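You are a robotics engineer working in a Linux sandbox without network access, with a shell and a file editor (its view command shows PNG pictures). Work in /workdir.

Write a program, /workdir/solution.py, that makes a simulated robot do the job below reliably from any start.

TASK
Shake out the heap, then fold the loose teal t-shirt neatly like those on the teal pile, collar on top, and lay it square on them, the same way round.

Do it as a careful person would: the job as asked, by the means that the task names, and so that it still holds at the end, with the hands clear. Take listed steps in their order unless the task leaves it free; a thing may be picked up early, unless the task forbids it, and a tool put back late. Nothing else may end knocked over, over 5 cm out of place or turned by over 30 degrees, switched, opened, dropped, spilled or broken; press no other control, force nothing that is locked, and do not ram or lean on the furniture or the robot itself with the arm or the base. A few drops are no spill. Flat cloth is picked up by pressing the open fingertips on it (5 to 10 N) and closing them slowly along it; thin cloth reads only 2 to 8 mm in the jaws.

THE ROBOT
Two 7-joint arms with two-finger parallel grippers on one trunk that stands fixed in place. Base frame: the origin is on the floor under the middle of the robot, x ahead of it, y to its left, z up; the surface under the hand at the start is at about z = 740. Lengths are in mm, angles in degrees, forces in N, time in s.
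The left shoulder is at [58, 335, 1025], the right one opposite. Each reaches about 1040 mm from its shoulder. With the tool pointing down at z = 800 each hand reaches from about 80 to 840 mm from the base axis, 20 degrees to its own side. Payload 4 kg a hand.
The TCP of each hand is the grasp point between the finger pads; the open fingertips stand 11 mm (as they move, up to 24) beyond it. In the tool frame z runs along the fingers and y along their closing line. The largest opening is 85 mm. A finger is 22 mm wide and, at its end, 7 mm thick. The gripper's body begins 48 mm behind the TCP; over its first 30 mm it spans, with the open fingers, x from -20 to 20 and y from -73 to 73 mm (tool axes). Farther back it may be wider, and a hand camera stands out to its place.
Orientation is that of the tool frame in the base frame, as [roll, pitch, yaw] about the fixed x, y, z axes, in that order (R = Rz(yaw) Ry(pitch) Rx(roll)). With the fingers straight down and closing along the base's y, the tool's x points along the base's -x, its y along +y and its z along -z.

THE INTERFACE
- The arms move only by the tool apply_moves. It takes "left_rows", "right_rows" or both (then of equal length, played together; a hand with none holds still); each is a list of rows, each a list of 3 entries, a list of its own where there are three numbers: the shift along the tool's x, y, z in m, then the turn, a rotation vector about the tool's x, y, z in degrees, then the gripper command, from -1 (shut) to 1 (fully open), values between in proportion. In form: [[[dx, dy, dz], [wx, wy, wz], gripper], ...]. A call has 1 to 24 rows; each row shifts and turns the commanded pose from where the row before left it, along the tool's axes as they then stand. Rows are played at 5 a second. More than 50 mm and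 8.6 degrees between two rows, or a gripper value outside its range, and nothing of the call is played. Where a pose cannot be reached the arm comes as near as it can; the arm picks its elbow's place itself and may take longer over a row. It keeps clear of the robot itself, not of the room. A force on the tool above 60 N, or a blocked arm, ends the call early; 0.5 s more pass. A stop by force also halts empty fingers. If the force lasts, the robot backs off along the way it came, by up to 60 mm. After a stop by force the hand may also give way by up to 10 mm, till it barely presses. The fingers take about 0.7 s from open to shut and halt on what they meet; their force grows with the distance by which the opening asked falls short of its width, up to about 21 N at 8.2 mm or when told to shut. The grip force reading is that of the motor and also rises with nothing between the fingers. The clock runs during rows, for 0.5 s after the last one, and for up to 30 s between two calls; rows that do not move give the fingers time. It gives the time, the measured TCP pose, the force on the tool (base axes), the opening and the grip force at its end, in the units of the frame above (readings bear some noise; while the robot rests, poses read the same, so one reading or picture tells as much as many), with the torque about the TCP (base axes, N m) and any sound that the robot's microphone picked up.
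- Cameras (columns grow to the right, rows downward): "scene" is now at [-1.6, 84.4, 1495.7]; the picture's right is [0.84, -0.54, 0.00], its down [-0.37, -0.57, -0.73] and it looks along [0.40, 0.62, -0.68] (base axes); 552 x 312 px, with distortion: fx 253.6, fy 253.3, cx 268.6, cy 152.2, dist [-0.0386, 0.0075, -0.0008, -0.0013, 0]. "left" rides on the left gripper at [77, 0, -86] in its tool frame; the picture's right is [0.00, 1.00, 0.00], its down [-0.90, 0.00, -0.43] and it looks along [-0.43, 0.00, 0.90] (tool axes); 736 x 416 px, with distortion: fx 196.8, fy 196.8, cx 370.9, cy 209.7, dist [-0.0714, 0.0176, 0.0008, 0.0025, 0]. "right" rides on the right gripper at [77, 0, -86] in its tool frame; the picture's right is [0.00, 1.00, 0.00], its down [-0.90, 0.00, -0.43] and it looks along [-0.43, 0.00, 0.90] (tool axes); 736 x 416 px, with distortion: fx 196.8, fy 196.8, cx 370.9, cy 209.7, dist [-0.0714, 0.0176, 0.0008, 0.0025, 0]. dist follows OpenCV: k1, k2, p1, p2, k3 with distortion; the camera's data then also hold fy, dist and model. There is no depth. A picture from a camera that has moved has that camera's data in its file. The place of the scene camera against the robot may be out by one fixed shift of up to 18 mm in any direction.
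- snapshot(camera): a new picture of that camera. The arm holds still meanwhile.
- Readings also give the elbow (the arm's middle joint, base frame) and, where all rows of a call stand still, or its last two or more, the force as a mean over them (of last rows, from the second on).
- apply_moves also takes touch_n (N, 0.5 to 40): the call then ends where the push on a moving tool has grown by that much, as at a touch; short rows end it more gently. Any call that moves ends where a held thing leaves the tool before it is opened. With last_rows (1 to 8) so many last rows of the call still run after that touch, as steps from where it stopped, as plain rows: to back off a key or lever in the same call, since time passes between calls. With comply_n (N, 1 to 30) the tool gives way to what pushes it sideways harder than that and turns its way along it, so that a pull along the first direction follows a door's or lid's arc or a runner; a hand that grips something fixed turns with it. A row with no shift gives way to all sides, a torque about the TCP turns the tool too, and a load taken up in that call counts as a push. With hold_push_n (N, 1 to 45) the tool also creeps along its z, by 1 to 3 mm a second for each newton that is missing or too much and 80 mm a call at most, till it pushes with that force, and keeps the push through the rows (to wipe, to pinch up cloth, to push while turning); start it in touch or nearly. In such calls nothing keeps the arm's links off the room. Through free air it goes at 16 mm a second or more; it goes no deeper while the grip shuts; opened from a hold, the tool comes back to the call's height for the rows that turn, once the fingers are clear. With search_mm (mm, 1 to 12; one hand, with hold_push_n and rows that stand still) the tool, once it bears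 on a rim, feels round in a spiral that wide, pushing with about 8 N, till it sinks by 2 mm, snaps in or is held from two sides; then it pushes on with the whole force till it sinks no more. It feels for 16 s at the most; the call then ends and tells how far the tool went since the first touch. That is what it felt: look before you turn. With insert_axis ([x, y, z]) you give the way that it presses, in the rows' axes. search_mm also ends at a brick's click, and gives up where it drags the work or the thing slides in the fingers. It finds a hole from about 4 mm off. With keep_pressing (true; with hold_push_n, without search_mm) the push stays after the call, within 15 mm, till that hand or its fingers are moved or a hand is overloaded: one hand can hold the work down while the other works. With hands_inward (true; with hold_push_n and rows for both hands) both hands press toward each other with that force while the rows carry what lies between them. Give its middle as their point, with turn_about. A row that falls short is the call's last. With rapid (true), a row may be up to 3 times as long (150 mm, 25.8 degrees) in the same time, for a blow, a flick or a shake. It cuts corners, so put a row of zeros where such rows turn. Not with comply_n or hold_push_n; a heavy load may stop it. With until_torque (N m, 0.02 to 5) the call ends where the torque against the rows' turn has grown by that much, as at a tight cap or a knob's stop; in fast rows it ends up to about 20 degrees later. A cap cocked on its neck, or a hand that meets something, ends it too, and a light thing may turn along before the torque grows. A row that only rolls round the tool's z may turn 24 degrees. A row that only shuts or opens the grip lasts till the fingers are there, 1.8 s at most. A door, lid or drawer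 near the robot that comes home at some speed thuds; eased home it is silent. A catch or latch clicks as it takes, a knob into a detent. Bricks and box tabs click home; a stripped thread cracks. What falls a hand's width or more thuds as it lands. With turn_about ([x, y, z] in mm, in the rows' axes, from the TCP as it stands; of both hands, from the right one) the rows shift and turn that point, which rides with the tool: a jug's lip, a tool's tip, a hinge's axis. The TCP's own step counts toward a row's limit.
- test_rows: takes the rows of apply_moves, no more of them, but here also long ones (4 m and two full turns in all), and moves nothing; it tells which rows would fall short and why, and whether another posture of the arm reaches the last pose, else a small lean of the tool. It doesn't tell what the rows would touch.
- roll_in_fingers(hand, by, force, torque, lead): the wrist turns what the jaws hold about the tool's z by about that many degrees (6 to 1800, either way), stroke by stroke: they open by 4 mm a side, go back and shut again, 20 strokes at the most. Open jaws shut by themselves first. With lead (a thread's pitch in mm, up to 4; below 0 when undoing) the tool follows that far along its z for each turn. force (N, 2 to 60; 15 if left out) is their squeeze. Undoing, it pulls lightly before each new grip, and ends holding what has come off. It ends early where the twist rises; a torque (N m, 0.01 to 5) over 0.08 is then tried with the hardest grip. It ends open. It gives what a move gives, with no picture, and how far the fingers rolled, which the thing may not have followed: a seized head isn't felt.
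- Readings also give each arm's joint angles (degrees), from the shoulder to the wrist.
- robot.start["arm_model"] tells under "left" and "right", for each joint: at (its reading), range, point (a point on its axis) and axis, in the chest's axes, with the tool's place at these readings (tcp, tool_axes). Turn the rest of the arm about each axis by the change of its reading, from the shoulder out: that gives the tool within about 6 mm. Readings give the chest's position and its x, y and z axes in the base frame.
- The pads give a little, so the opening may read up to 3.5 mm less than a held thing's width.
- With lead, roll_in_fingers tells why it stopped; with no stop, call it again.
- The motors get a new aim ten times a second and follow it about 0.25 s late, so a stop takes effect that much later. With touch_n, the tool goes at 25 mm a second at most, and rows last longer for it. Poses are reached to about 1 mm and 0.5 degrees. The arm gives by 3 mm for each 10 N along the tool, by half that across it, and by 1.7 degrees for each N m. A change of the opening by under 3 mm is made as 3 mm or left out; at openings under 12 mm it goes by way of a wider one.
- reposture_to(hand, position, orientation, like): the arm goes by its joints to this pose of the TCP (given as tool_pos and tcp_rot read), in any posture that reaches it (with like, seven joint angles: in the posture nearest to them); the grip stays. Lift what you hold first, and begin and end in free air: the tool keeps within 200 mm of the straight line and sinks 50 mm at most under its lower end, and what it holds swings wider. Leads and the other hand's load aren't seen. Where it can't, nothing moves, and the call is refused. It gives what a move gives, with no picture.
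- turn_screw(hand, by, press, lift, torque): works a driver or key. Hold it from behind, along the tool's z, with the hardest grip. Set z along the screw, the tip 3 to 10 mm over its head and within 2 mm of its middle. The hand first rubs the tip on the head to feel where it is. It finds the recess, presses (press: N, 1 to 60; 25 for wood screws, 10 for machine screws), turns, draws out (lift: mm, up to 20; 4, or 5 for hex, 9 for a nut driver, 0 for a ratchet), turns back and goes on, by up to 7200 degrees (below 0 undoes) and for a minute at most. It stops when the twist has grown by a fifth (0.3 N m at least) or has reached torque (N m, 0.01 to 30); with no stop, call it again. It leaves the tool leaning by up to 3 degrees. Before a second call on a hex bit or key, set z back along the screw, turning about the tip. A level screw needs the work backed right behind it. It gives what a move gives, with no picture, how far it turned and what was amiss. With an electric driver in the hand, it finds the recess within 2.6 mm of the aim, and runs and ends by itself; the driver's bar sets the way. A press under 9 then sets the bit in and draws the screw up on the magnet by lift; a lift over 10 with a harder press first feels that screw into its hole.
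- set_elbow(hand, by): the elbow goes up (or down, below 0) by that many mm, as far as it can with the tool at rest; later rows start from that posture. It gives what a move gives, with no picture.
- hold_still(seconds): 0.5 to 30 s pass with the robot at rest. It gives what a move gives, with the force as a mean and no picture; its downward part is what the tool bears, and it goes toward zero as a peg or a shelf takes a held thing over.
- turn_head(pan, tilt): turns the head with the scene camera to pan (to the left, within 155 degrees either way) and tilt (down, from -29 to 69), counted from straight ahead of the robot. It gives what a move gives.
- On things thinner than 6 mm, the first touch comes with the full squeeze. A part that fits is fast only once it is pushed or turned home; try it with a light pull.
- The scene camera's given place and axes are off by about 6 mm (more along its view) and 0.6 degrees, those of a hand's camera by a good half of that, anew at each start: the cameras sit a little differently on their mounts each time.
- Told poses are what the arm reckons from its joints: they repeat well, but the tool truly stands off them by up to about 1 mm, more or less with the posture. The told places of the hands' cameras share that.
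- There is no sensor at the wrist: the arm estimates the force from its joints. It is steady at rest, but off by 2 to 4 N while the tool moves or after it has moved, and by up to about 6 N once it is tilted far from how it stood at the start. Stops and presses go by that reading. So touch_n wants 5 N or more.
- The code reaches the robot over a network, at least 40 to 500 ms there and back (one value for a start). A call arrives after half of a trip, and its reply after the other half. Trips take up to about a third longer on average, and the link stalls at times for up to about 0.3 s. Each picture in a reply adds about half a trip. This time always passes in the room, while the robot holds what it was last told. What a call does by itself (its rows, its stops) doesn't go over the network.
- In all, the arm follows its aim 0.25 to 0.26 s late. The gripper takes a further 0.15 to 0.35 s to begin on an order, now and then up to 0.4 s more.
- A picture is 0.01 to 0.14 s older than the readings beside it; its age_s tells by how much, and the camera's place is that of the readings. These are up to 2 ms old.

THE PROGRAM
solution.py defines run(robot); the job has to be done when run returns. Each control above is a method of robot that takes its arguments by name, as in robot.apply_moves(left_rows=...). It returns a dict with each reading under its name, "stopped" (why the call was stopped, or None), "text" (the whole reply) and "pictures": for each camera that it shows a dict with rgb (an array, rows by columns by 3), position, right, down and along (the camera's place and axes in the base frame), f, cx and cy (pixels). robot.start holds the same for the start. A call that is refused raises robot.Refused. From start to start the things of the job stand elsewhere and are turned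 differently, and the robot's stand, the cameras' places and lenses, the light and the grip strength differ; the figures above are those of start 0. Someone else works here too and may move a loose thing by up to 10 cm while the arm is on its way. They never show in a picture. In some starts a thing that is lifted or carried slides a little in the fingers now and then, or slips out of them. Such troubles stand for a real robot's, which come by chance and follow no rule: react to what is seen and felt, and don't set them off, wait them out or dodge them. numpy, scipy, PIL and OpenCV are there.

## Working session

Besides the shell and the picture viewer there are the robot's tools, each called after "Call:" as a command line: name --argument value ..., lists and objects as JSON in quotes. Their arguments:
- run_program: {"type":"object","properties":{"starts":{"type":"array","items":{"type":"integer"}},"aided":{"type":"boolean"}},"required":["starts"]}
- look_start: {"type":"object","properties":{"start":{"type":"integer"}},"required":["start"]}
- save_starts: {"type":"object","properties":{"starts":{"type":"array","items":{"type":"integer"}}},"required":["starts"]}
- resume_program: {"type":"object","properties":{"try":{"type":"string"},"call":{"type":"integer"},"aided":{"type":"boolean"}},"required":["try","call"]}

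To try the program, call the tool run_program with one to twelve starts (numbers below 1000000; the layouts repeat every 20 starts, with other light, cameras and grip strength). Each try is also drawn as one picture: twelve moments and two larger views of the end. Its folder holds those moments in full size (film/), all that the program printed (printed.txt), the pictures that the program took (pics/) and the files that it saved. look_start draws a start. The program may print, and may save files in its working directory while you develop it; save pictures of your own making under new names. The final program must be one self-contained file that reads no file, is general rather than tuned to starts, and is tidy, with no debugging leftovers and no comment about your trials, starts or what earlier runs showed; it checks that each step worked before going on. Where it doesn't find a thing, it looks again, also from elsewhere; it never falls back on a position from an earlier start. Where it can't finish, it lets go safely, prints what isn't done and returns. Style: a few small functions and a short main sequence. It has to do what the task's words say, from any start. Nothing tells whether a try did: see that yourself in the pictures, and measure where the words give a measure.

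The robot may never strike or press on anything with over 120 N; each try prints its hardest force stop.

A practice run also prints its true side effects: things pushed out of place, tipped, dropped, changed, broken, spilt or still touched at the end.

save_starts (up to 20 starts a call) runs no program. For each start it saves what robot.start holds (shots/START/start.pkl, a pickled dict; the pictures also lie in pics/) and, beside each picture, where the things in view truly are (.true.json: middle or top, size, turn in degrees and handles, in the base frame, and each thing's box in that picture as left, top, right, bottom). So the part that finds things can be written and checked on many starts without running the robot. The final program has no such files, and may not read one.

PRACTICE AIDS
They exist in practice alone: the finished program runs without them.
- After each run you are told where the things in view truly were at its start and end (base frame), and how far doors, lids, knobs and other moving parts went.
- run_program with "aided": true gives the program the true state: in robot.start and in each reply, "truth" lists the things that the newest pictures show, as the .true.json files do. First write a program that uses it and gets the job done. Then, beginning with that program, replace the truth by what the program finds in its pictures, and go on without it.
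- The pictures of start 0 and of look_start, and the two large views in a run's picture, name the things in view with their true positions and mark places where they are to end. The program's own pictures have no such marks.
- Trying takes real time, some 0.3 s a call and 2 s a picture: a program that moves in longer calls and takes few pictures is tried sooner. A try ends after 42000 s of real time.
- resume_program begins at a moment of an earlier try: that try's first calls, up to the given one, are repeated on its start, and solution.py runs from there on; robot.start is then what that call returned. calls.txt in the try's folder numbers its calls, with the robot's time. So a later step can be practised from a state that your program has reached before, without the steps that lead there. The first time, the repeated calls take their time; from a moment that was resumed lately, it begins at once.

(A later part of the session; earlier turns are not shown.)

```bash
cd /workdir; sed -n 420,760p dev/main.py
```

```text
        choices[hand] = (np.array([*(edge + 20 * inward), TABLE]), yaw, tilt[:, None] * level(yaw),
                         2.5 * (level(yaw) @ inward) ** 2 + ((yaw - liked) / 260) ** 2)
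    return postures(choices)


def resting(lean):
    """The height of the fingertips' middle when their lower edge lies on the cloth."""
    return 3 + 11 * np.sin(np.radians(norm(lean)))


def nip(hand, edge, inward, yaw, lean, opening, depth, dip):
    """The open and the shut waypoint of a pinch whose inner finger stays at a depth inside of an edge.

    The outer finger does the gathering. With a dip it stands lower, and scoops up many layers."""
    closing, slope = turned([0, 1], yaw), opening / 2 * np.sin(np.radians(dip))
    closing *= closing @ inward
    way = spot(hand, edge + inward * depth - closing * opening / 2, resting(lean) + slope, yaw, opening,
               lean + dip * closing)
    return way, shifted(way, closing * opening / 2, -slope / 2, 0)


def gather(arms, nips, force):
    """Presses the open fingers on the cloth with a force and closes them slowly; tells whether they got there."""
    if not arms.reach({h: [clear_of(h, w), shifted(w, up=70), *[shifted(w, up=30)] * 2] for h, (w, _) in nips.items()}):
        return False
    idle, ways = {hand: arms.push(hand) for hand in nips}, {}
    arms.move({h: [shifted(w, up=8), w, w] for h, (w, _) in nips.items()}, step=25)
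    for hand, (way, shut) in nips.items():
        rise = np.clip((arms.push(hand) - idle[hand] - force) / 3, -8.5, 12)
        ways[hand] = [shifted(way, up=rise, opening=way[4] * .82), *[shifted(shut, up=rise)] * 2]
    arms.reach(ways, step=25, grip_step=way[4] / 4.9)
    return True


def lift_edges(arms, edges, least=0.8):
    """Lifts the pinched edges a little; lets them go again unless each is so thick in the jaws."""
    hands = HANDS[:len(edges)]
    arms.reach({hand: [shifted(arms.aim[hand], up=25)] for hand in hands}, step=26)
    if arms.holding(hands, least):
        return True
    note('release thin', corners=[], w=min(arms.state[h + '_grip_width'] for h in hands))
    arms.reach({hand: [shifted(arms.aim[hand], up=-11)] for hand in hands}, step=26)
    let_go(arms, hands, -np.mean([inward for _, inward in edges], axis=0))
    return False


def pinch(arms, edges, yaws, opening=42, depth=NIP, dip=0, force=9, least=0.8):
    """Takes the cloth at one or two (edge, inward), the first with the left hand; tells whether they hold it.

    A pinch that comes out too thin is made once more, deeper and harder."""
    stances = square_on(edges, yaws)[0]
    for deeper, thickness in ((0, least), (13, 0.8)):
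        nips = {hand: nip(hand, *edge, *stances[hand], opening + deeper, depth + deeper, dip)
                for hand, edge in zip(HANDS, edges)}
        if gather(arms, nips, force + deeper / 4) and lift_edges(arms, edges, thickness):
            return True
    return False


def pinch_in_turn(arms, edges, depth, least):
    """Scoops up all layers at two edges that lie close together; tells whether the hands hold them.

    The right hand pinches upright and then leans aside. That draws the edge in, so the left one pinches deeper."""
    stance, (yaw, lean) = square_on(edges, (-180, -180))[0].values()
    left = nip('left', *edges[0], *stance, depth + 32, depth + 10, 8)
    right, aside = (nip('right', *edges[1], yaw, lean * share, depth + 22, depth, 8) for share in (.35, 1))
    arms.reach({'left': [shifted(left[0], (0, 110), 170)], 'right': [clear_of('right', right[0])]})
    if not gather(arms, {'right': right}, 25):
        return False
    arms.reach({'right': [shifted(arms.aim['right'], up=8), aside[1]]}, step=25)
    gather(arms, {'left': left}, 20)
    return lift_edges(arms, edges, least)


def let_go(arms, hands=HANDS, away=(0, 0)):
    """Opens the fingers, brushes the pinched edge away from the rest of the cloth and lifts them."""
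    note('release', corners=[*arms.tips()[:, :2], np.multiply(away, 100).ravel()], h=arms.tips()[0, 2])
    ways = {}
    for hand, stroke in zip(hands, np.broadcast_to(away, (2, 2)) * 52):
        loose, end = shifted(arms.aim[hand], opening=20), shifted(arms.aim[hand], stroke, opening=48)
        wide = shifted(end, up=18, opening=80)
        ways[hand] = [loose, (loose + end) / 2, end, end,
                      shifted(end, up=48), shifted(wide, up=97), clear_of(hand, wide)]
    arms.reach(ways, step=49)


def carry(arms, path, **options):
    """Leads both hands through steps of (left tip, right tip); they turn with the line between them."""
    ways, start = {hand: [] for hand in HANDS}, heading(np.subtract(*arms.tips()))
    for tips in path:
        turn, choices = (heading(tips[0] - tips[1]) - start + 180) % 360 - 180, {}
        for hand, tip in zip(HANDS, tips + (0, 0, TABLE)):
            leans = np.mgrid[-30:31:3, -30:31:3].reshape(2, -1).T + easy_lean(hand, tip)
            choices[hand] = (tip, np.full(len(leans), arms.aim[hand][3] + turn), leans, 0)
        for (hand, (yaw, lean)), tip in zip(postures(choices)[0].items(), tips):
            ways[hand].append(spot(hand, tip[:2], tip[2], yaw, 0, lean))
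    return arms.reach(ways, **options) and arms.holding()


def bar(x, y, angle, height, span, rise=0):
    """The two tips at the ends of a line that runs along y at angle 0; the left one is higher by rise."""
    half = np.array([*turned((0, np.sqrt(span ** 2 - rise ** 2)), angle), rise]) / 2
    return np.array([x, y, height]) + [half, -half]


def skew(left, right):
    return (heading(left - right) + 90) % 360 - 180


def laid_out(points, pose, height):
    """Tips at a height over points in the frame of a pose."""
    return np.c_[placed(points, pose), np.broadcast_to(height, len(points))]


# ---------------------------------------------------------------- shaking out

def pick_heap(arms, centre, base=0):
    """Nips a few layers at the top of a heap with the left hand; tells whether it holds them."""
    for height in (45, 30, 15, 4):
        way = spot('left', centre, base + height, -180, 45)
        shut = shifted(way, opening=0)
        arms.reach({'left': [shifted(way, up=90)]})
        arms.reach({'left': [way, shut, shut, shut, shifted(shut, up=90)]}, step=45, grip_step=23)
        if arms.holding(['left']):
            return True
    return False


def trail(arms):
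    """Shakes the shirt out from the left hand and trails it on the table, its lowest tip first."""
    top, end = np.array([830, 0]), np.array([355, 460])
    arms.reach({'left': [spot('left', (arms.aim['left'][:2] + top) / 2, 420), spot('left', top - (60, 0), 560)]})
    arms.reach({'left': [spot('left', top + (-60, y), 560) for y in (120, 0, 120, 0)]}, step=125)
    arms.reach({'left': [spot('left', top, 500), spot('left', end + (top - end) * .25, 60), spot('left', end, 12)]},
               step=65)
    let_go(arms, ['left'], unit(end - top))


def spread_yaws(edges):
    return skew(edges[0][0], edges[1][0]) / 2 - np.array([175, 140])


def awkward(edges):
    """How hard it is to take two edges, the first with the left hand, and to spread the shirt by them."""
    return 60 * square_on(edges, spread_yaws(edges))[1] + 4 * max(abs(skew(edges[0][0], edges[1][0])) - 100, 0)


def spread(arms, edges, least, most=np.inf, rise=0, slant=0, depth=NIP):
    """Lifts the shirt by two edges, held between least and most apart, shakes it and draws it onto the table.

    The left hand is held higher by rise, and leads by the angle slant."""
    if not pinch(arms, edges, spread_yaws(edges), depth=depth):
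        return
    (left, right), apart = arms.tips()[:, :2], norm(edges[0][0] - edges[1][0])
    span = norm(left - right) + np.clip(apart, least, most) - apart
    low = np.array([*(left + right) / 2, skew(left, right), 30, norm(left - right), 0])
    high = np.array([720, MIDDLE, 0, 510, span, rise])
    carry(arms, [bar(*(low + (high - low) * (f, f, f, f ** .7, f, f))) for f in (.2, .45, .7, 1)])
    carry(arms, [bar(*(high + (x, 0, 0, x / 3, 0, 0))) for x in (-110, 0, -110, 0)], step=125)
    y, span = (MIDDLE, span) if arms.holding() else (MIDDLE + 80, 300)    # from one hand it hangs near the table's edge
    carry(arms, [bar(x, y, slant, height, span, rise * height / 470)
                 for x, height in ((880, 470), (880, 460), (468, 50), (364, 9))], step=60)
    across, along = turned([inward for _, inward in edges], -low[2]).T
    let_go(arms, HANDS, turned(-unit(np.c_[np.abs(across), along * (span < 470)]), slant))


# Places to pinch on the shirt's side y > 0: where they lie, the way they jut, a step along the edge, inward.
MARKS = {'sleeve': [(358, 268), (0, 1), (0, 0), (0, -1)],
         'shoulder': [(400, 198), (5, 3), (0, 0), (-1, 0)],
         'side': [(0, 174), (-1, 1), (17, 0), (0, -1)],
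         'hem': [(0, 174), (-1, 1), (0, -17), (1, 0)]}


def find_marks(patch, pose, marks, shrink=1):
    """The (edge, inward) at each (name, side) of the shirt, and how far they lie out of place."""
    edges, off = [], 0
    for name, side in marks:
        mark = np.multiply(MARKS[name], [(shrink, side), *[(1, side)] * 3])
        due, outward, aside, inward = turned(mark, pose[2])
        corner = patch.corner(due + pose[:2], outward)
        edges.append((corner + aside, inward))
        off += max(norm(corner - due - pose[:2]) - 15, 0)
    return edges, off


def side_hold(sleeve, corner):
    """How to spread the shirt by a side. A sleeve that reaches less far has its cuff folded, and is stretched less."""
    more = np.clip(abs(sleeve[1]) - 241, -28, 22)
    span = 355 + .4 * more
    span += np.clip((norm(sleeve - corner) - span) / 2 + 1, -7, 10)
    return span, span, 40 + .45 * more, 9 + .06 * more, NIP + 3


def best_hold(patch, pose, shrink, taken):
    """Of a shirt that lies fairly open: the hold that brings it nearest to face down, collar to the left.

    Hanging by its top pulls the pleats out, and by its hem it is turned round. After either it is laid by its side."""
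    at_hem, at_top = (misfit(patch, part, pose)[1] for part in (TRUNK, YOKE))
    smooth = at_hem < 26 and (taken[-1:] == ['top'] or (taken[-1:] == ['hem'] and patch.face_up))
    sideways = taken[-1:] == ['side'] and not patch.face_up
    top, hem = (np.clip(2 * (fault - 15), 0, 50) + 35 * taken[-5:].count(name)
                for name, fault in (('top', at_top), ('hem', at_hem)))
    holds = []
    for side in (1, -1):
        right_way = (side > 0) != patch.face_up
        for name, marks, detour, span in (
                ('side', [('sleeve', side), ('side', side)], 200 * (not right_way) + (-100 if smooth else 340), None),
                ('top', [('shoulder', side), ('shoulder', -side)], top + 40 + 150 * right_way, 400),
                ('top', [('shoulder', side), ('sleeve', -side)], top + 55 + 150 * right_way, 455),
                ('hem', [('hem', side), ('hem', -side)], hem + 130 + 150 * sideways + 60 * right_way, 300)):
            edges, off = find_marks(patch, pose, marks, shrink)
            how = (span,) if span else side_hold(*(local(edge, pose) for edge, _ in edges))
            holds.append((off + detour + awkward(edges), name, edges, how))
    return min(holds, key=lambda hold: hold[0])[1:]


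def next_corners(patch, taken):
    """The corners to lift a crumpled shirt by, so that it opens further: none, one or two."""
    apart = norm(patch.rim[:, None] - patch.rim, axis=2)
    ends = patch.rim[list(np.unravel_index(np.argmax(apart), apart.shape))]
    depth = np.abs((patch.rim - ends[0]) @ turned(unit(ends[1] - ends[0]), 90))
    if apart.max() < 380 and taken[-1:] != ['heap']:
        return 'heap', []
    if depth.max() > 180 and apart.max() > 470 and (taken[-1:] in (['tip'], ['ends']) or taken[-2:-1] == ['ends']):
        far = patch.rim[np.argmax(depth)]
        return 'corner', [far, min(ends, key=lambda end: abs(norm(end - far) - 370))]
    if taken[-1:] == ['tip'] and apart.max() > 480:
        return 'ends', list(ends)
    return 'tip', [max(ends, key=lambda end: end[0] - end[1])]


def open_up(arms, patch, taken):
    """Lifts, shakes and lays the shirt once, by the hold that opens it most; gives the hold's name."""
    pose, score, shrink = max(((*fit(patch, SHIRT * (k, 1)), k) for k in (1, .9, .8)), key=lambda found: found[1])
    if patch.area > 125000 or (score > .37 and patch.area > 100000 and taken[-1:] in (['ends'], ['corner'])):
        name, edges, how = best_hold(patch, pose, shrink, taken)
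        note('hold %s %d' % (name, how[0]), corners=[edge[0] for edge in edges], score=score, shrink=shrink, cost=awkward(edges))
        spread(arms, edges, *how)
        return name
    name, corners = next_corners(patch, taken)
    edges = [(corner, patch.inward(corner)) for corner in corners]
    note('hold %s' % name, corners=corners, score=score)
    if len(edges) == 2:
        spread(arms, min(edges, edges[::-1], key=awkward), 372, depth=36)
        return name
    arms.reach({'right': [spot('right', (500, -260), 230, -180, 85)]})
    if pinch(arms, edges, [-170], depth=36) if edges else pick_heap(arms, patch.centre):
        trail(arms)
    return name


def lay_flat(arms, pile):
    """Works the shirt until it lies flat and face down, collar to the left; gives its patch and pose."""
    taken = []
    while True:
        patch = find_shirt(arms, pile)
        pose, score = fit(patch, SHIRT)
        error = max(misfit(patch, SHIRT, pose)[0] - 8, misfit(patch, TRUNK, pose)[1] - 2, misfit(patch, BODY, pose)[1])
        note('lay', patch, pose, SHIRT, score=score, out=misfit(patch, SHIRT, pose)[0], short=misfit(patch, BODY, pose)[1], yoke=misfit(patch, YOKE, pose)[1], area=patch.area, up=patch.face_up)
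        allowed = np.interp(arms.state['time'], (450, LAST_LAY - 200, LAST_LAY), (15, 22, 48))
        if not patch.face_up and 68 < pose[2] < 102 and patch.area > 140000 and error < allowed:
            return patch, pose
        if arms.state['time'] > LAST_LAY:
            raise Trouble('the shirt would not lie flat')
        taken.append(open_up(arms, patch, taken))
        print('Shaken out by the', taken[-1])


# ---------------------------------------------------------------- folding

def arc(starts, goals, rise):
    """The steps of two tips that carry a flap over and set it down."""
    path = []
    for angle in np.linspace(0, np.pi, 9)[1:]:
        tips = starts + (goals - starts) * (1 - np.cos(angle)) / 2
        height = rise * norm(goals - starts, axis=1) / 2 * np.sin(angle) ** (1.5 if angle > 1.6 else 1)
        path.append(np.c_[tips[:, :2], np.maximum(height, goals[:, 2] + 12 * (angle < 3))])
    return path


def fold_side(arms, patch, pose, side):
    """Folds a side with its sleeve onto the back. The second side makes up for a first one that came out wide."""
    edges = find_marks(patch, pose, [('sleeve', side), ('side', side)])[0]
    if pinch(arms, edges, (-120, -120)):
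        sleeve, corner = local(arms.tips()[:, :2], pose)
        along = np.clip(patch.ends(pose, -1, [60 * side])[0] + 16, corner[0] - 15, corner[0])
        width = 204 if side < 0 else 232 + np.clip(patch.sides(pose, 240)[0] + WIDTH / 2 - 2, -20, 8)
        across = side * np.clip([width - side * sleeve[1], width - 15 - side * corner[1]], (-36, 32), (28, 86))
        goals = laid_out(np.c_[(sleeve[0], along), across], pose, (19 + 3 * side, 15))
        carry(arms, arc(arms.tips(), goals, .8), step=45)
        let_go(arms, HANDS, turned((0, -side), pose[2]))


def collar_end(patch, pose):
    return np.median(patch.ends(pose, 1, range(-60, 61, 10)))


def fold_sides(arms, patch, pose, pile):
    """Folds both sides in; gives the strip's patch and pose, or None if it is not straight."""
    for side in (-1, 1):
        for _ in range(2):
            fold_side(arms, patch, pose, side)
            patch = find_shirt(arms, pile, 5)
            note('side', patch, pose, SHIRT, z=5)
            if max(side * local(patch.rim, pose)[:, 1]) < 190:
                break
    hem, chest = (placed((x, patch.sides(pose, x).mean()), pose) for x in (60, 380))
    pose = np.array([*hem, heading(chest - hem)])
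    pose[:2] = placed((collar_end(patch, pose) - COLLAR, 0), pose)
    out, (at_hem, width) = misfit(patch, STRIP, pose)[0], (np.ptp(patch.sides(pose, x)) for x in (60, 380))
    note('strip', patch, pose, STRIP, z=5, out=out, width=width, hemwidth=at_hem, hem=patch.ends(pose, -1, (-50, 0, 50)).mean())
    straight = out < 22 and abs(width - WIDTH + 9) < 24 and at_hem > WIDTH - 40
    return (patch, pose) if straight or not arms.may_retry() else None


def follow_collar(arms, pose, near_side):
    """The pose of the strip as the right camera shows its collar end, while the hands hold its hem."""
    for patch in patches(arms.robot.snapshot(camera='right')['pictures']['right'], 6):
        shift = np.array([collar_end(patch, pose) - COLLAR, patch.sides(pose, 400)[1] - near_side])
        note('collar', patch, pose, STRIP, z=6, along=shift[0], across=shift[1], width=np.ptp(patch.sides(pose, 400)))
        if norm(shift) < 60:
            return np.array([*placed(shift, pose), pose[2]])
    return pose


def fold_half(arms, patch, pose):
    """Draws the strip by its hem into reach of both hands and folds the hem up to the collar.

    Gives the pose of the folded shirt, or None."""
    sides, near_side = patch.sides(pose, 35), patch.sides(pose, 400)[1]
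    places = sides.mean() + np.array([-1, 1]) * max(np.ptp(sides) / 2 - 15, 74)
    hem = patch.ends(pose, -1, places)
    edges = [(edge, level(pose[2])) for edge in placed(np.c_[hem, places], pose)]
    if not pinch(arms, edges, (-180, -180), 60, 40, 12, 19, 2.5):
        return None
    held = local(arms.tips()[:, :2], pose)
    drag = (placed((COLLAR, 0), pose)[1] - (MIDDLE - 22)) / np.sin(np.radians(pose[2]))
    pose = np.array([*placed((-drag, 0), pose), pose[2]])
    carry(arms, [laid_out(held - (22, 0), pose, 25)], step=30)
    starts, goals = arms.tips(), np.c_[HEM_GOAL - (held[:, 0] - hem), places - places.mean()]
    carry(arms, arc(starts, laid_out(goals, pose, 24), .9)[:4], step=45)
```

```bash
cd /workdir; sed -n 760,1020p dev/main.py; cat dev/e20.py | head -60; cat dev/mf.py
```

```text
    carry(arms, arc(starts, laid_out(goals, pose, 24), .9)[:4], step=45)
    pose = follow_collar(arms, pose, near_side)
    done = carry(arms, arc(starts, laid_out(goals, pose, 24), .9)[4:], step=45)
    let_go(arms, HANDS, level(pose[2]))
    return np.array([*placed((352, 0), pose), pose[2]]) if done else None


def find_packet(arms, near, pile):
    """The patch and pose of the folded shirt, or None if it is not square."""
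    patch = look_closely(arms, near, 12, pile[1] - MARGIN)[0]
    if patch is None:
        return None
    pose = fit(patch, PACKET, np.array([*patch.centre, near[2]]))[0]
    length, width = np.ptp(local(patch.rim, pose), axis=0)
    note('packet', patch, pose, PACKET, z=12, out=misfit(patch, PACKET, pose)[0], length=length, width=width)
    square = misfit(patch, PACKET, pose)[0] < 30 and abs(length - LENGTH - 11) < 23 and abs(width - WIDTH) < 24
    return (patch, pose) if square or not arms.may_retry() else None


# ---------------------------------------------------------------- stacking

def slide_pile(arms, pose, goal):
    """Pushes the pile sideways with the open left hand, on a smooth curve from one pose to another."""
    side = np.sign(local(pose[:2], goal)[1])
    span = norm(goal[:2] - pose[:2])
    ends = [turned((0, -side * span), end[2]) for end in (pose, goal)]
    curve = CubicHermiteSpline([0, 1], [pose[:2], goal[:2]], ends)

    def behind(part, gap=0):
        ahead = unit(curve(part, 1))
        angle = (heading(ahead) + side * 90 + 180) % 360 - 180
        point = curve(part) - ahead * (WIDTH / 2 + 11 + gap)
        leans = np.arange(45)[:, None] * turned((0, 1), angle)
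        lean = leans[np.argmin(strain('left', np.array([*point, TABLE]), leans))]
        return spot('left', point, resting(lean) + 3, angle - 180 + 90 * side, 85, lean)

    first, last = behind(0, 40), behind(1, 35)
    arms.reach({'left': [shifted(first, up=140), shifted(first, up=48)]})
    if arms.move({'left': [first]}, step=30, touch_n=14):
        arms.reach({'left': [behind(0, 10), *map(behind, np.linspace(0, 1, int(span / 22) + 2))]}, step=30)
        arms.reach({'left': [last]}, step=49)
    arms.reach({'left': [shifted(arms.aim['left'], up=140)]}, step=49)


def move_pile(arms, pose, goal, height):
    """Slides the pile, which stands so high, to a goal; gives its pose there, or None if it cannot be made out."""
    for _ in range(3):
        slide_pile(arms, pose, goal)
        pose = find_pile(arms, goal, min(pose[1], goal[1]) - MARGIN, height)
        if pose is None or abs(pose[1] - goal[1]) < 35:
            return pose
    raise Trouble('the pile would not slide')


def work_pose(home, packet):
    """Where the pile is to stand while the shirt is laid on it: beside the shirt, in reach of both hands."""
    run = home[1] - (packet[1] + 2 * MARGIN)
    straight = home[0] + run * np.tan(np.radians(home[2]))
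    wanted = np.degrees(np.arctan2(np.clip(straight, 465, 510) - home[0], run))
    bearing = home[2] + np.clip(wanted - home[2], -run / 22, run / 22)
    return np.array([home[0] + run * np.tan(np.radians(bearing)), home[1] - run, 2 * bearing - home[2]])


def print_place(patch, pile):
    """The x of the top of a folded shirt's print and the y of its middle, in the frame of the pile."""
    marks = local(patch.print, pile)
    top = np.percentile(marks[:, 0], 97)
    return np.array([top, marks[marks[:, 0] > top - 80, 1].mean()])


def sight_print(arms, pile, height):
    """The place of the print on top of the pile as the head camera shows it, or nan."""
    found = patches(arms.robot.snapshot(camera='scene')['pictures']['scene'], height, True, pile[1] - MARGIN)
    return next((print_place(patch, pile) for patch in found if patch.face_up), np.full(2, np.nan))


def laying_path(pile, hang, span, along, aside):
    """The steps that draw the hanging shirt onto the pile, fold first, with the fold brought aside to the left."""
    pose = np.array([*placed((hang - LENGTH / 2 - 5 + along, 0), pile), pile[2] - np.degrees(aside / hang)])
    steps = ((-hang - 50, hang + 28), (-hang - 48, hang - 20), (-hang * .68 - 6, hang * .8),
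             (-hang * .24 - 6, hang * .47), (-20, 45), (0, 22))
    return [bar(*placed((x, 0), pose), pose[2], PILE_HEIGHT + height, span) for x, height in steps]


def lay_on_pile(arms, pile, hang, span, due):
    """Lays the hanging shirt down, anew while its print lies aside of its due place, and draws it up to there."""
    shift = np.array([-12, -12])
    path = laying_path(pile, hang, span, *shift)
    here, there = ([*tips.mean(0)[:2], skew(*tips), path[0][0, 2], span] for tips in (arms.tips(), path[0]))
    approach = [bar(*step) for step in np.linspace(here, there, 5)]
    for _ in range(3):
        if not (carry(arms, approach, step=45) and carry(arms, path[1:], step=32)):
            return False
        short, aside = due - sight_print(arms, pile, PILE_HEIGHT + 36)
        note('release off', corners=[], short=short, aside=aside)
        if not (abs(short) < 60 and abs(aside) < (28 if arms.may_retry() else 60)):
            return False
        if abs(aside) < 9 and -8 < short < 32:
            break
        shift = np.clip(shift + (short - 12, aside), -40, 40)
        path = laying_path(pile, hang, span, *shift)
        approach = [path[3], path[2], path[0]]
    return carry(arms, [arms.tips() + (*turned((np.clip(short, 0, 32), 0), pile[2]), 0)], step=20)


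def shoulder_dropped(arms, pose):
    """Whether the left camera shows cloth beyond the fingers, which have begun to lift the open end."""
    x, y = local(points_of(colours(arms.robot.snapshot(camera='left')['pictures']['left'], 5)[0]), pose).T
    beyond = (x > local(arms.tips()[0, :2], pose)[0] + 20) & (x < LENGTH / 2) & (np.abs(y) < WIDTH / 2)
    note('release dropped', corners=[], area=beyond.sum() * CELL ** 2)
    return beyond.sum() * CELL ** 2 > 280


def take_open_end(arms, near, pile):
    """Takes the folded shirt by its open end; gives the steps that lift it till it hangs, and how long, or None."""
    places = (-69, 73)
    for depth, least in ((47, 4.25), (53, 0.8), (53, 0.8)):
        packet = find_packet(arms, near, pile)
        if packet is None:
            break
        patch, pose = packet
        ends = patch.ends(pose, 1, places)
        edges = [(edge, -level(pose[2])) for edge in placed(np.c_[np.minimum(ends.mean(), ends + 4), places], pose)]
        if pinch_in_turn(arms, edges, depth, least):
            held = local(arms.tips()[:, :2], pose) + [(0, -8), (0, 3)]
            hang = held[:, 0].mean() - local(patch.rim, pose)[:, 0].min()
            lift = [laid_out(held - (hang * (1 - np.cos(a)), 0), pose, 25 + hang * np.sin(a))
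                    for a in np.radians([25, 45, 70, 90])]
            if carry(arms, lift[:1], step=45) and not shoulder_dropped(arms, pose):
                return lift[1:], hang
            carry(arms, [laid_out(held, pose, 18)], step=30)
            let_go(arms, HANDS, level(pose[2]))
    return None


def put_on_pile(arms, near, pile):
    """Lifts the folded shirt by its open end and lays it on the pile, turned over; tells whether it got there."""
    due = sight_print(arms, pile, PILE_HEIGHT) + (3, -2)
    taken = take_open_end(arms, near, pile)
    if taken is None:
        return False
    lift, hang = taken
    span = norm(lift[0][0] - lift[0][1])
    if carry(arms, lift, step=45) and lay_on_pile(arms, pile, hang, span, due):
        let_go(arms, HANDS, level(pile[2]))
        return True
    carry(arms, [arms.tips() * (1, 1, 0) + (0, 0, 400), *(bar(560, 40, -40, height, span) for height in (400, 40))])
    let_go(arms)
    return False


def lies_neatly(arms, pile):
    """Whether the shirt lies smoothly on the pile, with its edges on the pile's and its print in the middle."""
    patch, picture = look_closely(arms, pile, PILE_HEIGHT + 14)
    if patch is None or not patch.face_up:
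        return False
    overhang = (np.abs(local(patch.rim, pile)) - (LENGTH / 2 + 4, WIDTH / 2 + 4)).max()
    top, middle = print_place(patch, pile)
    note('laid', patch, pile, PACKET, z=55, out=overhang, top=top, middle=middle)
    smooth = roughness(picture, PILE_HEIGHT + 14) < np.interp(arms.state['time'], (600, LAST_RETRY), (0.118, 0.135))
    return smooth and overhang < 19 and abs(top + 9) < 17 and abs(middle - 5) < 15


def stack(arms, packet, home):
    """Draws the pile up, lays the folded shirt on it and slides it back; tells whether the shirt lies well.

    A shirt that does not is taken off again."""
    goal = work_pose(home, packet)
    pile = move_pile(arms, home, goal, PILE_HEIGHT - 8)
    laid = pile is not None and put_on_pile(arms, packet, pile)
    neat = laid and lies_neatly(arms, pile)
    back = move_pile(arms, goal if pile is None else pile, home + (0, 5, 0), PILE_HEIGHT + 14)
    if back is not None and (norm(back[:2] - home[:2]) > 45 or abs(back[2] - home[2]) > 25):
        raise Trouble('the pile is not back in its place')
    if neat and back is not None:
        return True
    if not arms.may_retry():
        raise Trouble('the shirt does not lie neatly on the pile')
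    print('The shirt has not come to lie neatly on the pile; starting afresh.')
    if (laid or back is None) and pick_heap(arms, home[:2], PILE_HEIGHT + 4):
        trail(arms)
    return False


# ---------------------------------------------------------------- the job

def locate_pile(arms, near=None):
    pose = find_pile(arms, near)
    if pose is None:
        raise Trouble('the pile is not to be seen')
    return pose


def clear_pile(arms):
    """The pose of the pile. If it cannot be told from the heap, the heap is first drawn away."""
    pile = find_pile(arms)
    if pile is None:
        cloth = find_shirt(arms, None, 20).inside
        if pick_heap(arms, cloth[cloth[:, 1] < cloth[:, 1].min() + 170].mean(0)):
            trail(arms)
    return locate_pile(arms) if pile is None else pile


def fold(arms, pile):
    """Shakes the shirt out and folds it, afresh until it comes out square; gives its pose."""
    while True:
        strip = fold_sides(arms, *lay_flat(arms, pile), pile)
        near = fold_half(arms, *strip) if strip else None
        packet = near is not None and find_packet(arms, near, pile)
        if packet:
            return packet[1]
        print('The %s come out crooked; starting afresh.' % ('half fold has' if strip else 'sides have'))


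def put_down(arms):
    """Lowers and opens the hands that are still shut."""
    shut = [hand for hand in HANDS if arms.aim[hand][4] < 10]
    arms.reach({hand: [shifted(arms.aim[hand], up=min(TABLE + 90 - arms.aim[hand][2], 0))] for hand in shut}, step=40)
    let_go(arms, shut)


def run(robot):
    arms = Arms(robot)
    try:
        robot.turn_head(pan=18, tilt=48)
        pile, done = clear_pile(arms), False
        while not done:
            packet = fold(arms, pile)
            pile = locate_pile(arms, pile)
            done = stack(arms, packet, pile)
        print('The shirt lies folded on the pile.')
    except (Trouble, robot.Refused) as trouble:
        print('Not done:', trouble)
        put_down(arms)


def note(*things, **named):
    pass
# true end data of run 020
D={
108:([497,840,794],[[609,800,788],[591,757,792],[486,867,786],[503,833,791]],[586,774,789],[501,840,-113],[510,834,-114],None),
109:([498,881,794],[[606,893,793],[629,823,787],[503,859,795],[484,844,809]],[605,862,789],[501,886,-102],[512,870,-101],None),
110:([431,868,793],[[548,880,791],[533,802,789],[468,927,791],[431,828,803]],[546,834,786],[442,864,-96],[451,855,-97],[445,856,-99]),
111:([446,780,794],[[569,814,797],[555,726,797],[466,777,794],[441,748,795]],[549,776,792],[453,782,-93],[461,775,-94],[460,769,-96]),
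112:([412,844,794],[[523,875,794],[530,809,795],[430,880,788],[413,794,795]],[521,854,788],[416,842,-86],[430,846,-85],None),
113:([472,791,793],[[594,806,789],[566,710,793],[497,775,793],[478,748,794]],[589,769,791],[475,787,-98],[485,775,-99],[477,779,-101]),
114:([501,724,793],[[569,802,797],[624,760,792],[526,719,787],[507,733,810]],[609,764,790],[504,721,-56],[511,723,-58],[507,717,-58]),
115:([444,717,794],[[536,812,788],[561,664,794],[450,759,793],[478,688,798]],[561,728,787],[459,725,-87],[470,723,-88],[463,717,-90]),
116:([509,757,793],[[618,786,790],[631,722,790],[489,754,797],[530,715,798]],[633,760,792],[506,754,-85],[519,756,-86],[514,746,-87]),
117:([447,726,794],[[554,757,791],[547,706,790],[474,766,792],[444,695,791]],[560,716,798],[451,727,-91],[459,723,-92],[452,721,-93]),
118:([493,867,794],[[562,946,790],[615,885,792],[488,891,789],[513,889,795]],[601,915,789],[506,870,-62],[519,873,-62],[513,870,-63]),
119:([430,747,794],[[551,802,796],[537,720,791],[441,757,795],[420,717,802]],[552,747,783],[438,748,-91],[447,743,-91],[443,737,-93]),
}
# mf.py RUN starts : last picture of the pile in the true frame of the top pile shirt
import sys,glob,tv,cv2,numpy as np,importlib
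m=tv.m; run=sys.argv[1]; D=importlib.import_module('e'+run[1:]).D; R=[]; K=.72 if len(sys.argv)<9 else .85; box=(-165,165,-150,150)
for s in map(int,sys.argv[2:]):
    mid,c,neck,top,low,st=D[s]; pose=np.array([top[0],top[1],top[2]+90.]); lo=np.array([low[0],low[1],low[2]+90.])
    f=sorted(glob.glob(f'/workdir/runs/{run}_start{s}/pics/*_left.png'))[-1]
    im=tv.crop(tv.load(f),pose,54,K,box); im=np.clip(im*(122/np.median(im[im.min(2)>20])),0,255).astype(np.uint8)
    px=lambda p:np.int32(np.c_[-box[2]-p[:,1],box[1]-p[:,0]]/K)
    O=m.mirrored([(-122,107.5),(122,107.5)])
    for k,col,q in ((0,(255,60,60),pose),(1,(255,255,0),lo)):
        o=m.local(m.placed(O,q),pose)
        for a,b in zip(o,np.roll(o,1,0)):
            for p in px(np.linspace(a,b,80 if k==0 else 30)): im[p[1]%im.shape[0],p[0]%im.shape[1]]=col
    cc=m.local(np.array([x[:2] for x in c+[neck]],float),pose)
    for i,p in enumerate(px(cc)): cv2.circle(im,tuple(map(int,p)),2,[(255,160,0),(255,0,255),(255,255,255)][i//2],-1)
    print(s,'mean',m.local(np.array(mid[:2],float),pose).round(),'hem',cc[:2].round().tolist(),'sleeve',cc[2:4].round().tolist(),'neck',cc[4].round(),'z',mid[2],neck[2],'lower',m.local(lo[:2],pose).round(),'moved',None if st is None else (np.subtract(top,st)).tolist())
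    cv2.putText(im,str(s),(3,14),0,.5,(255,255,0)); R.append(im)
n=4 if len(R)>6 else 3; R+=[R[0]*0]*(-len(R)%n); cv2.imwrite('/tmp/a.jpg',np.vstack([np.hstack(R[i:i+n]) for i in range(0,len(R),n)])[...,::-1],[1,93])
```

```bash
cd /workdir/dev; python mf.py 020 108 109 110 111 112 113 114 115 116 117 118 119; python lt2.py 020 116
```

```text
108 mean [-4. -2.] hem [[115.0, 5.0], [115.0, -41.0]] sleeve [[-24.0, 19.0], [5.0, -6.0]] neck [104. -28.] z 794 789 lower [11. -2.] moved None
109 mean [-2. -6.] hem [[101.0, 29.0], [138.0, -35.0]] sleeve [[8.0, -26.0], [-8.0, -45.0]] neck [107.  -2.] z 794 789 lower [ 14. -13.] moved None
110 mean [-11.   3.] hem [[104.0, 27.0], [97.0, -52.0]] sleeve [[19.0, 65.0], [-7.0, -37.0]] neck [107. -19.] z 793 786 lower [10. -8.] moved [-3, 8, 3]
111 mean [-7. -2.] hem [[114.0, 38.0], [105.0, -51.0]] sleeve [[13.0, -4.0], [-10.0, -35.0]] neck [96. -1.] z 794 792 lower [ 8. -7.] moved [-7, 13, 3]
112 mean [-4.  2.] hem [[109.0, 25.0], [111.0, -41.0]] sleeve [[17.0, 37.0], [-6.0, -48.0]] neck [106.   5.] z 794 788 lower [14.  3.] moved None
113 mean [-4.  4.] hem [[115.0, 35.0], [101.0, -64.0]] sleeve [[23.0, -9.0], [8.0, -38.0]] neck [115.  -2.] z 793 791 lower [ 12. -10.] moved [-2, 8, 3]
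114 mean [-1.  4.] hem [[99.0, 31.0], [121.0, -35.0]] sleeve [[17.0, -14.0], [9.0, 8.0]] neck [111. -23.] z 793 790 lower [ 7. -2.] moved [-3, 4, 2]
115 mean [-15.  -7.] hem [[81.0, 83.0], [99.0, -66.0]] sleeve [[-7.0, 34.0], [17.0, -38.0]] neck [102.  -2.] z 794 787 lower [11. -3.] moved [-4, 8, 3]
116 mean [3. 3.] hem [[114.0, 22.0], [122.0, -43.0]] sleeve [[-17.0, 1.0], [21.0, -41.0]] neck [127.  -5.] z 793 792 lower [13.  1.] moved [-8, 8, 2]
117 mean [-4. -1.] hem [[102.0, 32.0], [96.0, -19.0]] sleeve [[22.0, 39.0], [-6.0, -32.0]] neck [109.  -9.] z 794 798 lower [ 8. -4.] moved [-1, 6, 2]
118 mean [-13.   3.] hem [[85.0, 41.0], [103.0, -38.0]] sleeve [[-6.0, 27.0], [15.0, 13.0]] neck [105.  -5.] z 794 789 lower [13. -3.] moved [-7, 0, 1]
119 mean [-8. -1.] hem [[112.0, 56.0], [99.0, -26.0]] sleeve [[3.0, 9.0], [-17.0, -31.0]] neck [114.   1.] z 794 783 lower [ 9. -5.] moved [-5, 11, 2]
116 0 start  down [ 708.  564. -172.] 0.17 out 16 trunk 233 body 237 yoke 237 31
116 1 heap   down [116. 385.  13.] 0.28 out 20 trunk 227 body 206 yoke 191 48
116 2 tip    down [ 783.  510. -136.] 0.21 out 29 trunk 296 body 289 yoke 69 60
116 3 ends   down [195.  17.  38.] 0.28 out 30 trunk 316 body 288 yoke 69 71
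116 4 corner down [525. 435. -80.] 0.57 out 12 trunk 117 body 101 yoke -2 147
116 5 top    down [ 741.  231. -174.] 0.65 out 13 trunk 10 body 79 yoke 79 155
116 6 side   down [537. -14.  84.] 0.74 out 10 trunk 24 body 24 yoke 2 169
116 7 top    down [744. 191. 178.] 0.61 out 18 trunk 2 body 101 yoke 101 150
116 8 side   down [529. -23.  84.] 0.61 out 14 trunk 34 body 32 yoke 9 165
116 9 top    down [737. 174. 176.] 0.61 out 18 trunk 2 body 103 yoke 103 148
116 10 side   down [528. -14.  86.] 0.53 out 7 trunk 32 body 34 yoke 34 158
116 11 top    down [734. 141. 172.] 0.62 out 19 trunk 5 body 105 yoke 105 146
116 12 side   down [531.   3.  88.] 0.66 out 11 trunk 2 body 65 yoke 65 157
116 13 top    down [727. 164. 176.] 0.62 out 22 trunk 2 body 112 yoke 112 143
116 14 side   down [528.   0.  86.] 0.67 out 6 trunk 5 body 41 yoke 41 160
116 15 top    down [729. 160. 176.] 0.62 out 22 trunk 4 body 97 yoke 97 148
116 16 side   down [530.   7.  88.] 0.65 out 8 trunk 6 body 46 yoke 46 158
116 17 top    down [723. 152. 174.] 0.65 out 20 trunk 6 body 99 yoke 99 147
116 18 side   down [519.  10.  86.] 0.58 out 12 trunk 13 body 64 yoke 64 153
116 19 top    down [730. 156. 176.] 0.63 out 18 trunk 4 body 130 yoke 130 136
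116 20 side   down [531.   5.  86.] 0.66 out 8 trunk 7 body 64 yoke 64 156
116 21 top    down [722. 151. 175.] 0.61 out 18 trunk 2 body 131 yoke 131 139
116 22 side   down [528.   4.  86.] 0.67 out 7 trunk 7 body 60 yoke 60 157
116 23 top    down [722. 161. 174.] 0.63 out 22 trunk 2 body 109 yoke 109 146
116 24 side   down [529.   5.  88.] 0.62 out 12 trunk 8 body 65 yoke 65 155
116 25 top    down [726. 156. 176.] 0.62 out 17 trunk 2 body 134 yoke 134 137
116 26 side   down [534.   2.  86.] 0.66 out 14 trunk 2 body 61 yoke 61 156
116 27 top    down [732. 165. 176.] 0.60 out 20 trunk 2 body 128 yoke 128 141
116 28 side   down [527.  -4.  84.] 0.66 out 13 trunk 2 body 52 yoke 52 158
116 29 top    down [726. 169. 176.] 0.61 out 22 trunk 5 body 117 yoke 117 141
116 30 side   down [523.  -4.  84.] 0.61 out 10 trunk 15 body 54 yoke 54 158
116 31 top    down [730. 157. 175.] 0.61 out 17 trunk 2 body 105 yoke 105 146
116 32 side   down [538.  -8.  85.] 0.64 out 12 trunk 10 body 24 yoke 24 165
116 33 top    down [737. 171. 176.] 0.60 out 18 trunk 2 body 97 yoke 97 149
116 34 side   down [537.  -3.  86.] 0.69 out 9 trunk -2 body 32 yoke 32 167
116 35 top    down [735. 160. 174.] 0.60 out 20 trunk -2 body 114 yoke 114 145
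116 36 side   down [539.  -4.  86.] 0.70 out 8 trunk 2 body 29 yoke 29 166
116 37 top    down [733. 174. 176.] 0.63 out 20 trunk 2 body 101 yoke 101 148
116 38 side   down [538.  -4.  86.] 0.68 out 9 trunk 2 body 36 yoke 36 165
116 39 top    down [740. 167. 176.] 0.61 out 16 trunk 2 body 96 yoke 96 149
116 40 side   down [541.  -4.  86.] 0.72 out 10 trunk 2 body 24 yoke 24 171
116 41 top    down [738. 167. 176.] 0.61 out 19 trunk -2 body 92 yoke 92 152
116 42 side   down [532. -10.  86.] 0.72 out 8 trunk 6 body 16 yoke 16 168
```

View /tmp/a.jpg

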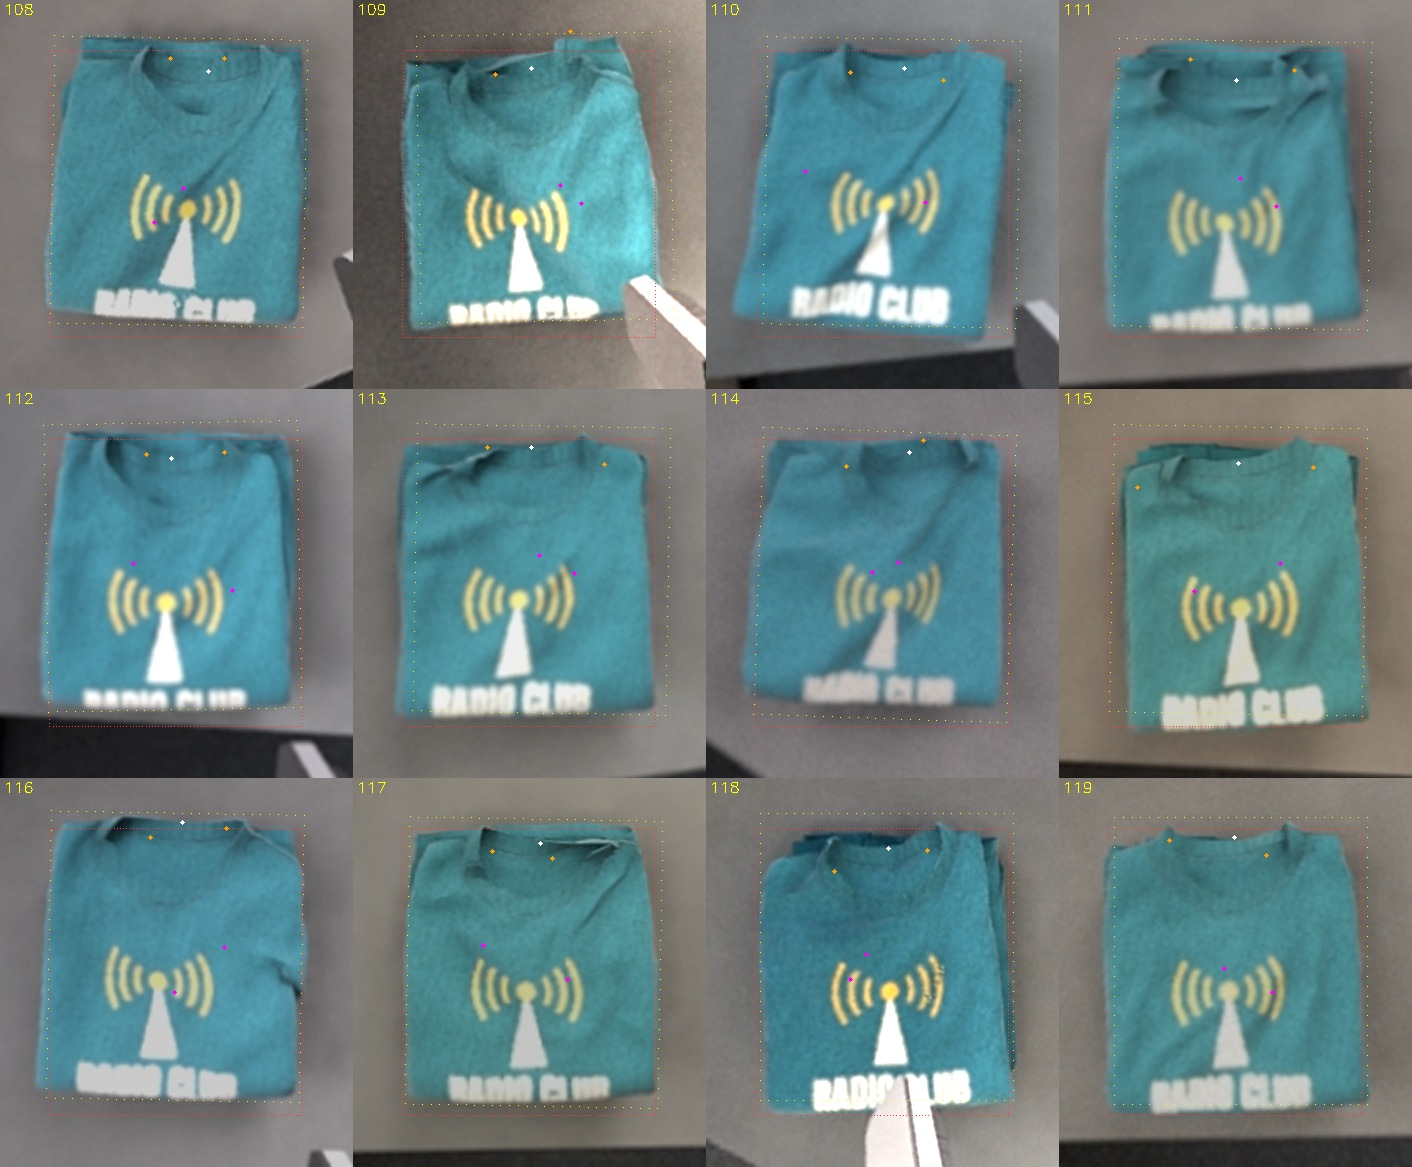

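```bash
cd /workdir/dev; cat lb.py; cat lt2.py; cat th.py; python lb.py 020 116.5-20
```

```text
# lb.py RUN s.n.. or s.a-b : lays in the base frame (x up, y left), after lt2.py
import sys,pickle,glob,tv,cv2,numpy as np,fs
m=tv.m; A={}
for f in glob.glob('/tmp/lt_%s_*.pkl'%sys.argv[1]): A.update(pickle.load(open(f,'rb')))
R=[]; K=2.6; L=[]
for a in sys.argv[2:]:
    s,n=a.split('.'); n=(n+'-'+n).split('-'); L+=[(s,i) for i in range(int(n[0]),int(n[1])+1)]
for s,n in L:
    name,f,pose,sc,e,area,up=A[s][n]
    im=fs.norm_(tv.crop(tv.load(f),(0,0,0),5,K,(240,880,-110,580)[:2]+(-580,110)))
    cv2.putText(im,'%s.%d %s %s'%(s,n,name,f.split('/')[-1][:3]),(3,13),0,.45,(255,255,0)); R.append(im)
R+=[R[0]*0]*(-len(R)%5); cv2.imwrite('/tmp/a.jpg',np.vstack([np.hstack(R[i:i+5]) for i in range(0,len(R),5)])[...,::-1],[1,90])
# lt2.py RUN starts: table of all the lays of a clean run (also after fresh attempts)
import sys,cl,tv,cv2,numpy as np,pickle,os
m=tv.m; run=sys.argv[1]; A={}
for s in sys.argv[2:]:
    L=[l.strip() for l in open(f'/workdir/runs/{run}_start{s}/printed.txt')]
    K=cl.kinds(run,s); seq=['start']
    for l in L:
        if l.startswith('Shaken'): seq.append(l.split()[-1])
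        elif 'afresh' in l: seq.append('start')
    high=[i for i,(f,c,p) in enumerate(K) if c=='left' and abs(p[1]-231)<9 and p[2]>1320]
    drop={j for i,(f,c,p) in enumerate(K) if c=='right' for j in (i-1,i-2)}
    K=[K[i] for i in high if i not in drop]; A[s]=[]
    if len(K)!=len(seq): print('!!',s,len(K),len(seq))
    for n,(f,c,p) in zip(seq,K):
        pic=tv.load(f); P=m.patches(pic,3,most=600)
        P=max(P,key=lambda q:q.area); pose,sc=m.fit(P,m.SHIRT)
        e=(m.misfit(P,m.SHIRT,pose)[0],m.misfit(P,m.TRUNK,pose)[1],m.misfit(P,m.BODY,pose)[1],m.misfit(P,m.YOKE,pose)[1])
        A[s].append((n,f,pose,sc,e,P.area,P.face_up))
        print(s,len(A[s])-1,n.ljust(6),'up  ' if P.face_up else 'down',pose.round(),'%.2f'%sc,'out %d trunk %d body %d yoke %d'%e,int(P.area/1000),flush=True)
pickle.dump(A,open('/tmp/lt_%s_%s.pkl'%(run,sys.argv[2]),'wb'))
# th.py RUN: the holds that were chosen, with what came of them
import sys,pickle,glob,tv,numpy as np
m=tv.m; A={}
for f in glob.glob('/tmp/lt_%s_*.pkl'%sys.argv[1]): A.update(pickle.load(open(f,'rb')))
for s in sys.argv[2:]:
    L=A[s]; taken=[]
    if s=='103': 
        names=['start','heap','tip','ends','corner','hem','top','hem','top','side','top','side']; L=[(n,*l[1:]) for n,l in zip(names,L)]
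    for i,l in enumerate(L[:-1]):
        taken=[] if l[0]=='start' else taken+[l[0]]
        nx=L[i+1]
        if nx[0] not in('top','side'): continue
        P=max(m.patches(tv.load(l[1]),3,most=600),key=lambda q:q.area)
        pose,score,shrink=max(((*m.fit(P,m.SHIRT*(k,1)),k) for k in (1,.9,.8)),key=lambda f:f[1])
        name,edges,how=m.best_hold(P,pose,shrink,taken)
        loc=[m.local(e[0],pose).round().astype(int).tolist() for e in edges]
        print('%s.%d'%(s,i+1),l[0].ljust(6),'up  ' if l[6] else 'down','%4.0f'%pose[2],'k',shrink,'->',name.ljust(4),loc,'apart %d'%np.linalg.norm(edges[0][0]-edges[1][0]),np.round(how[:1]),'=> o%d t%d b%d y%d'%nx[4],nx[2].round(),flush=True)
```

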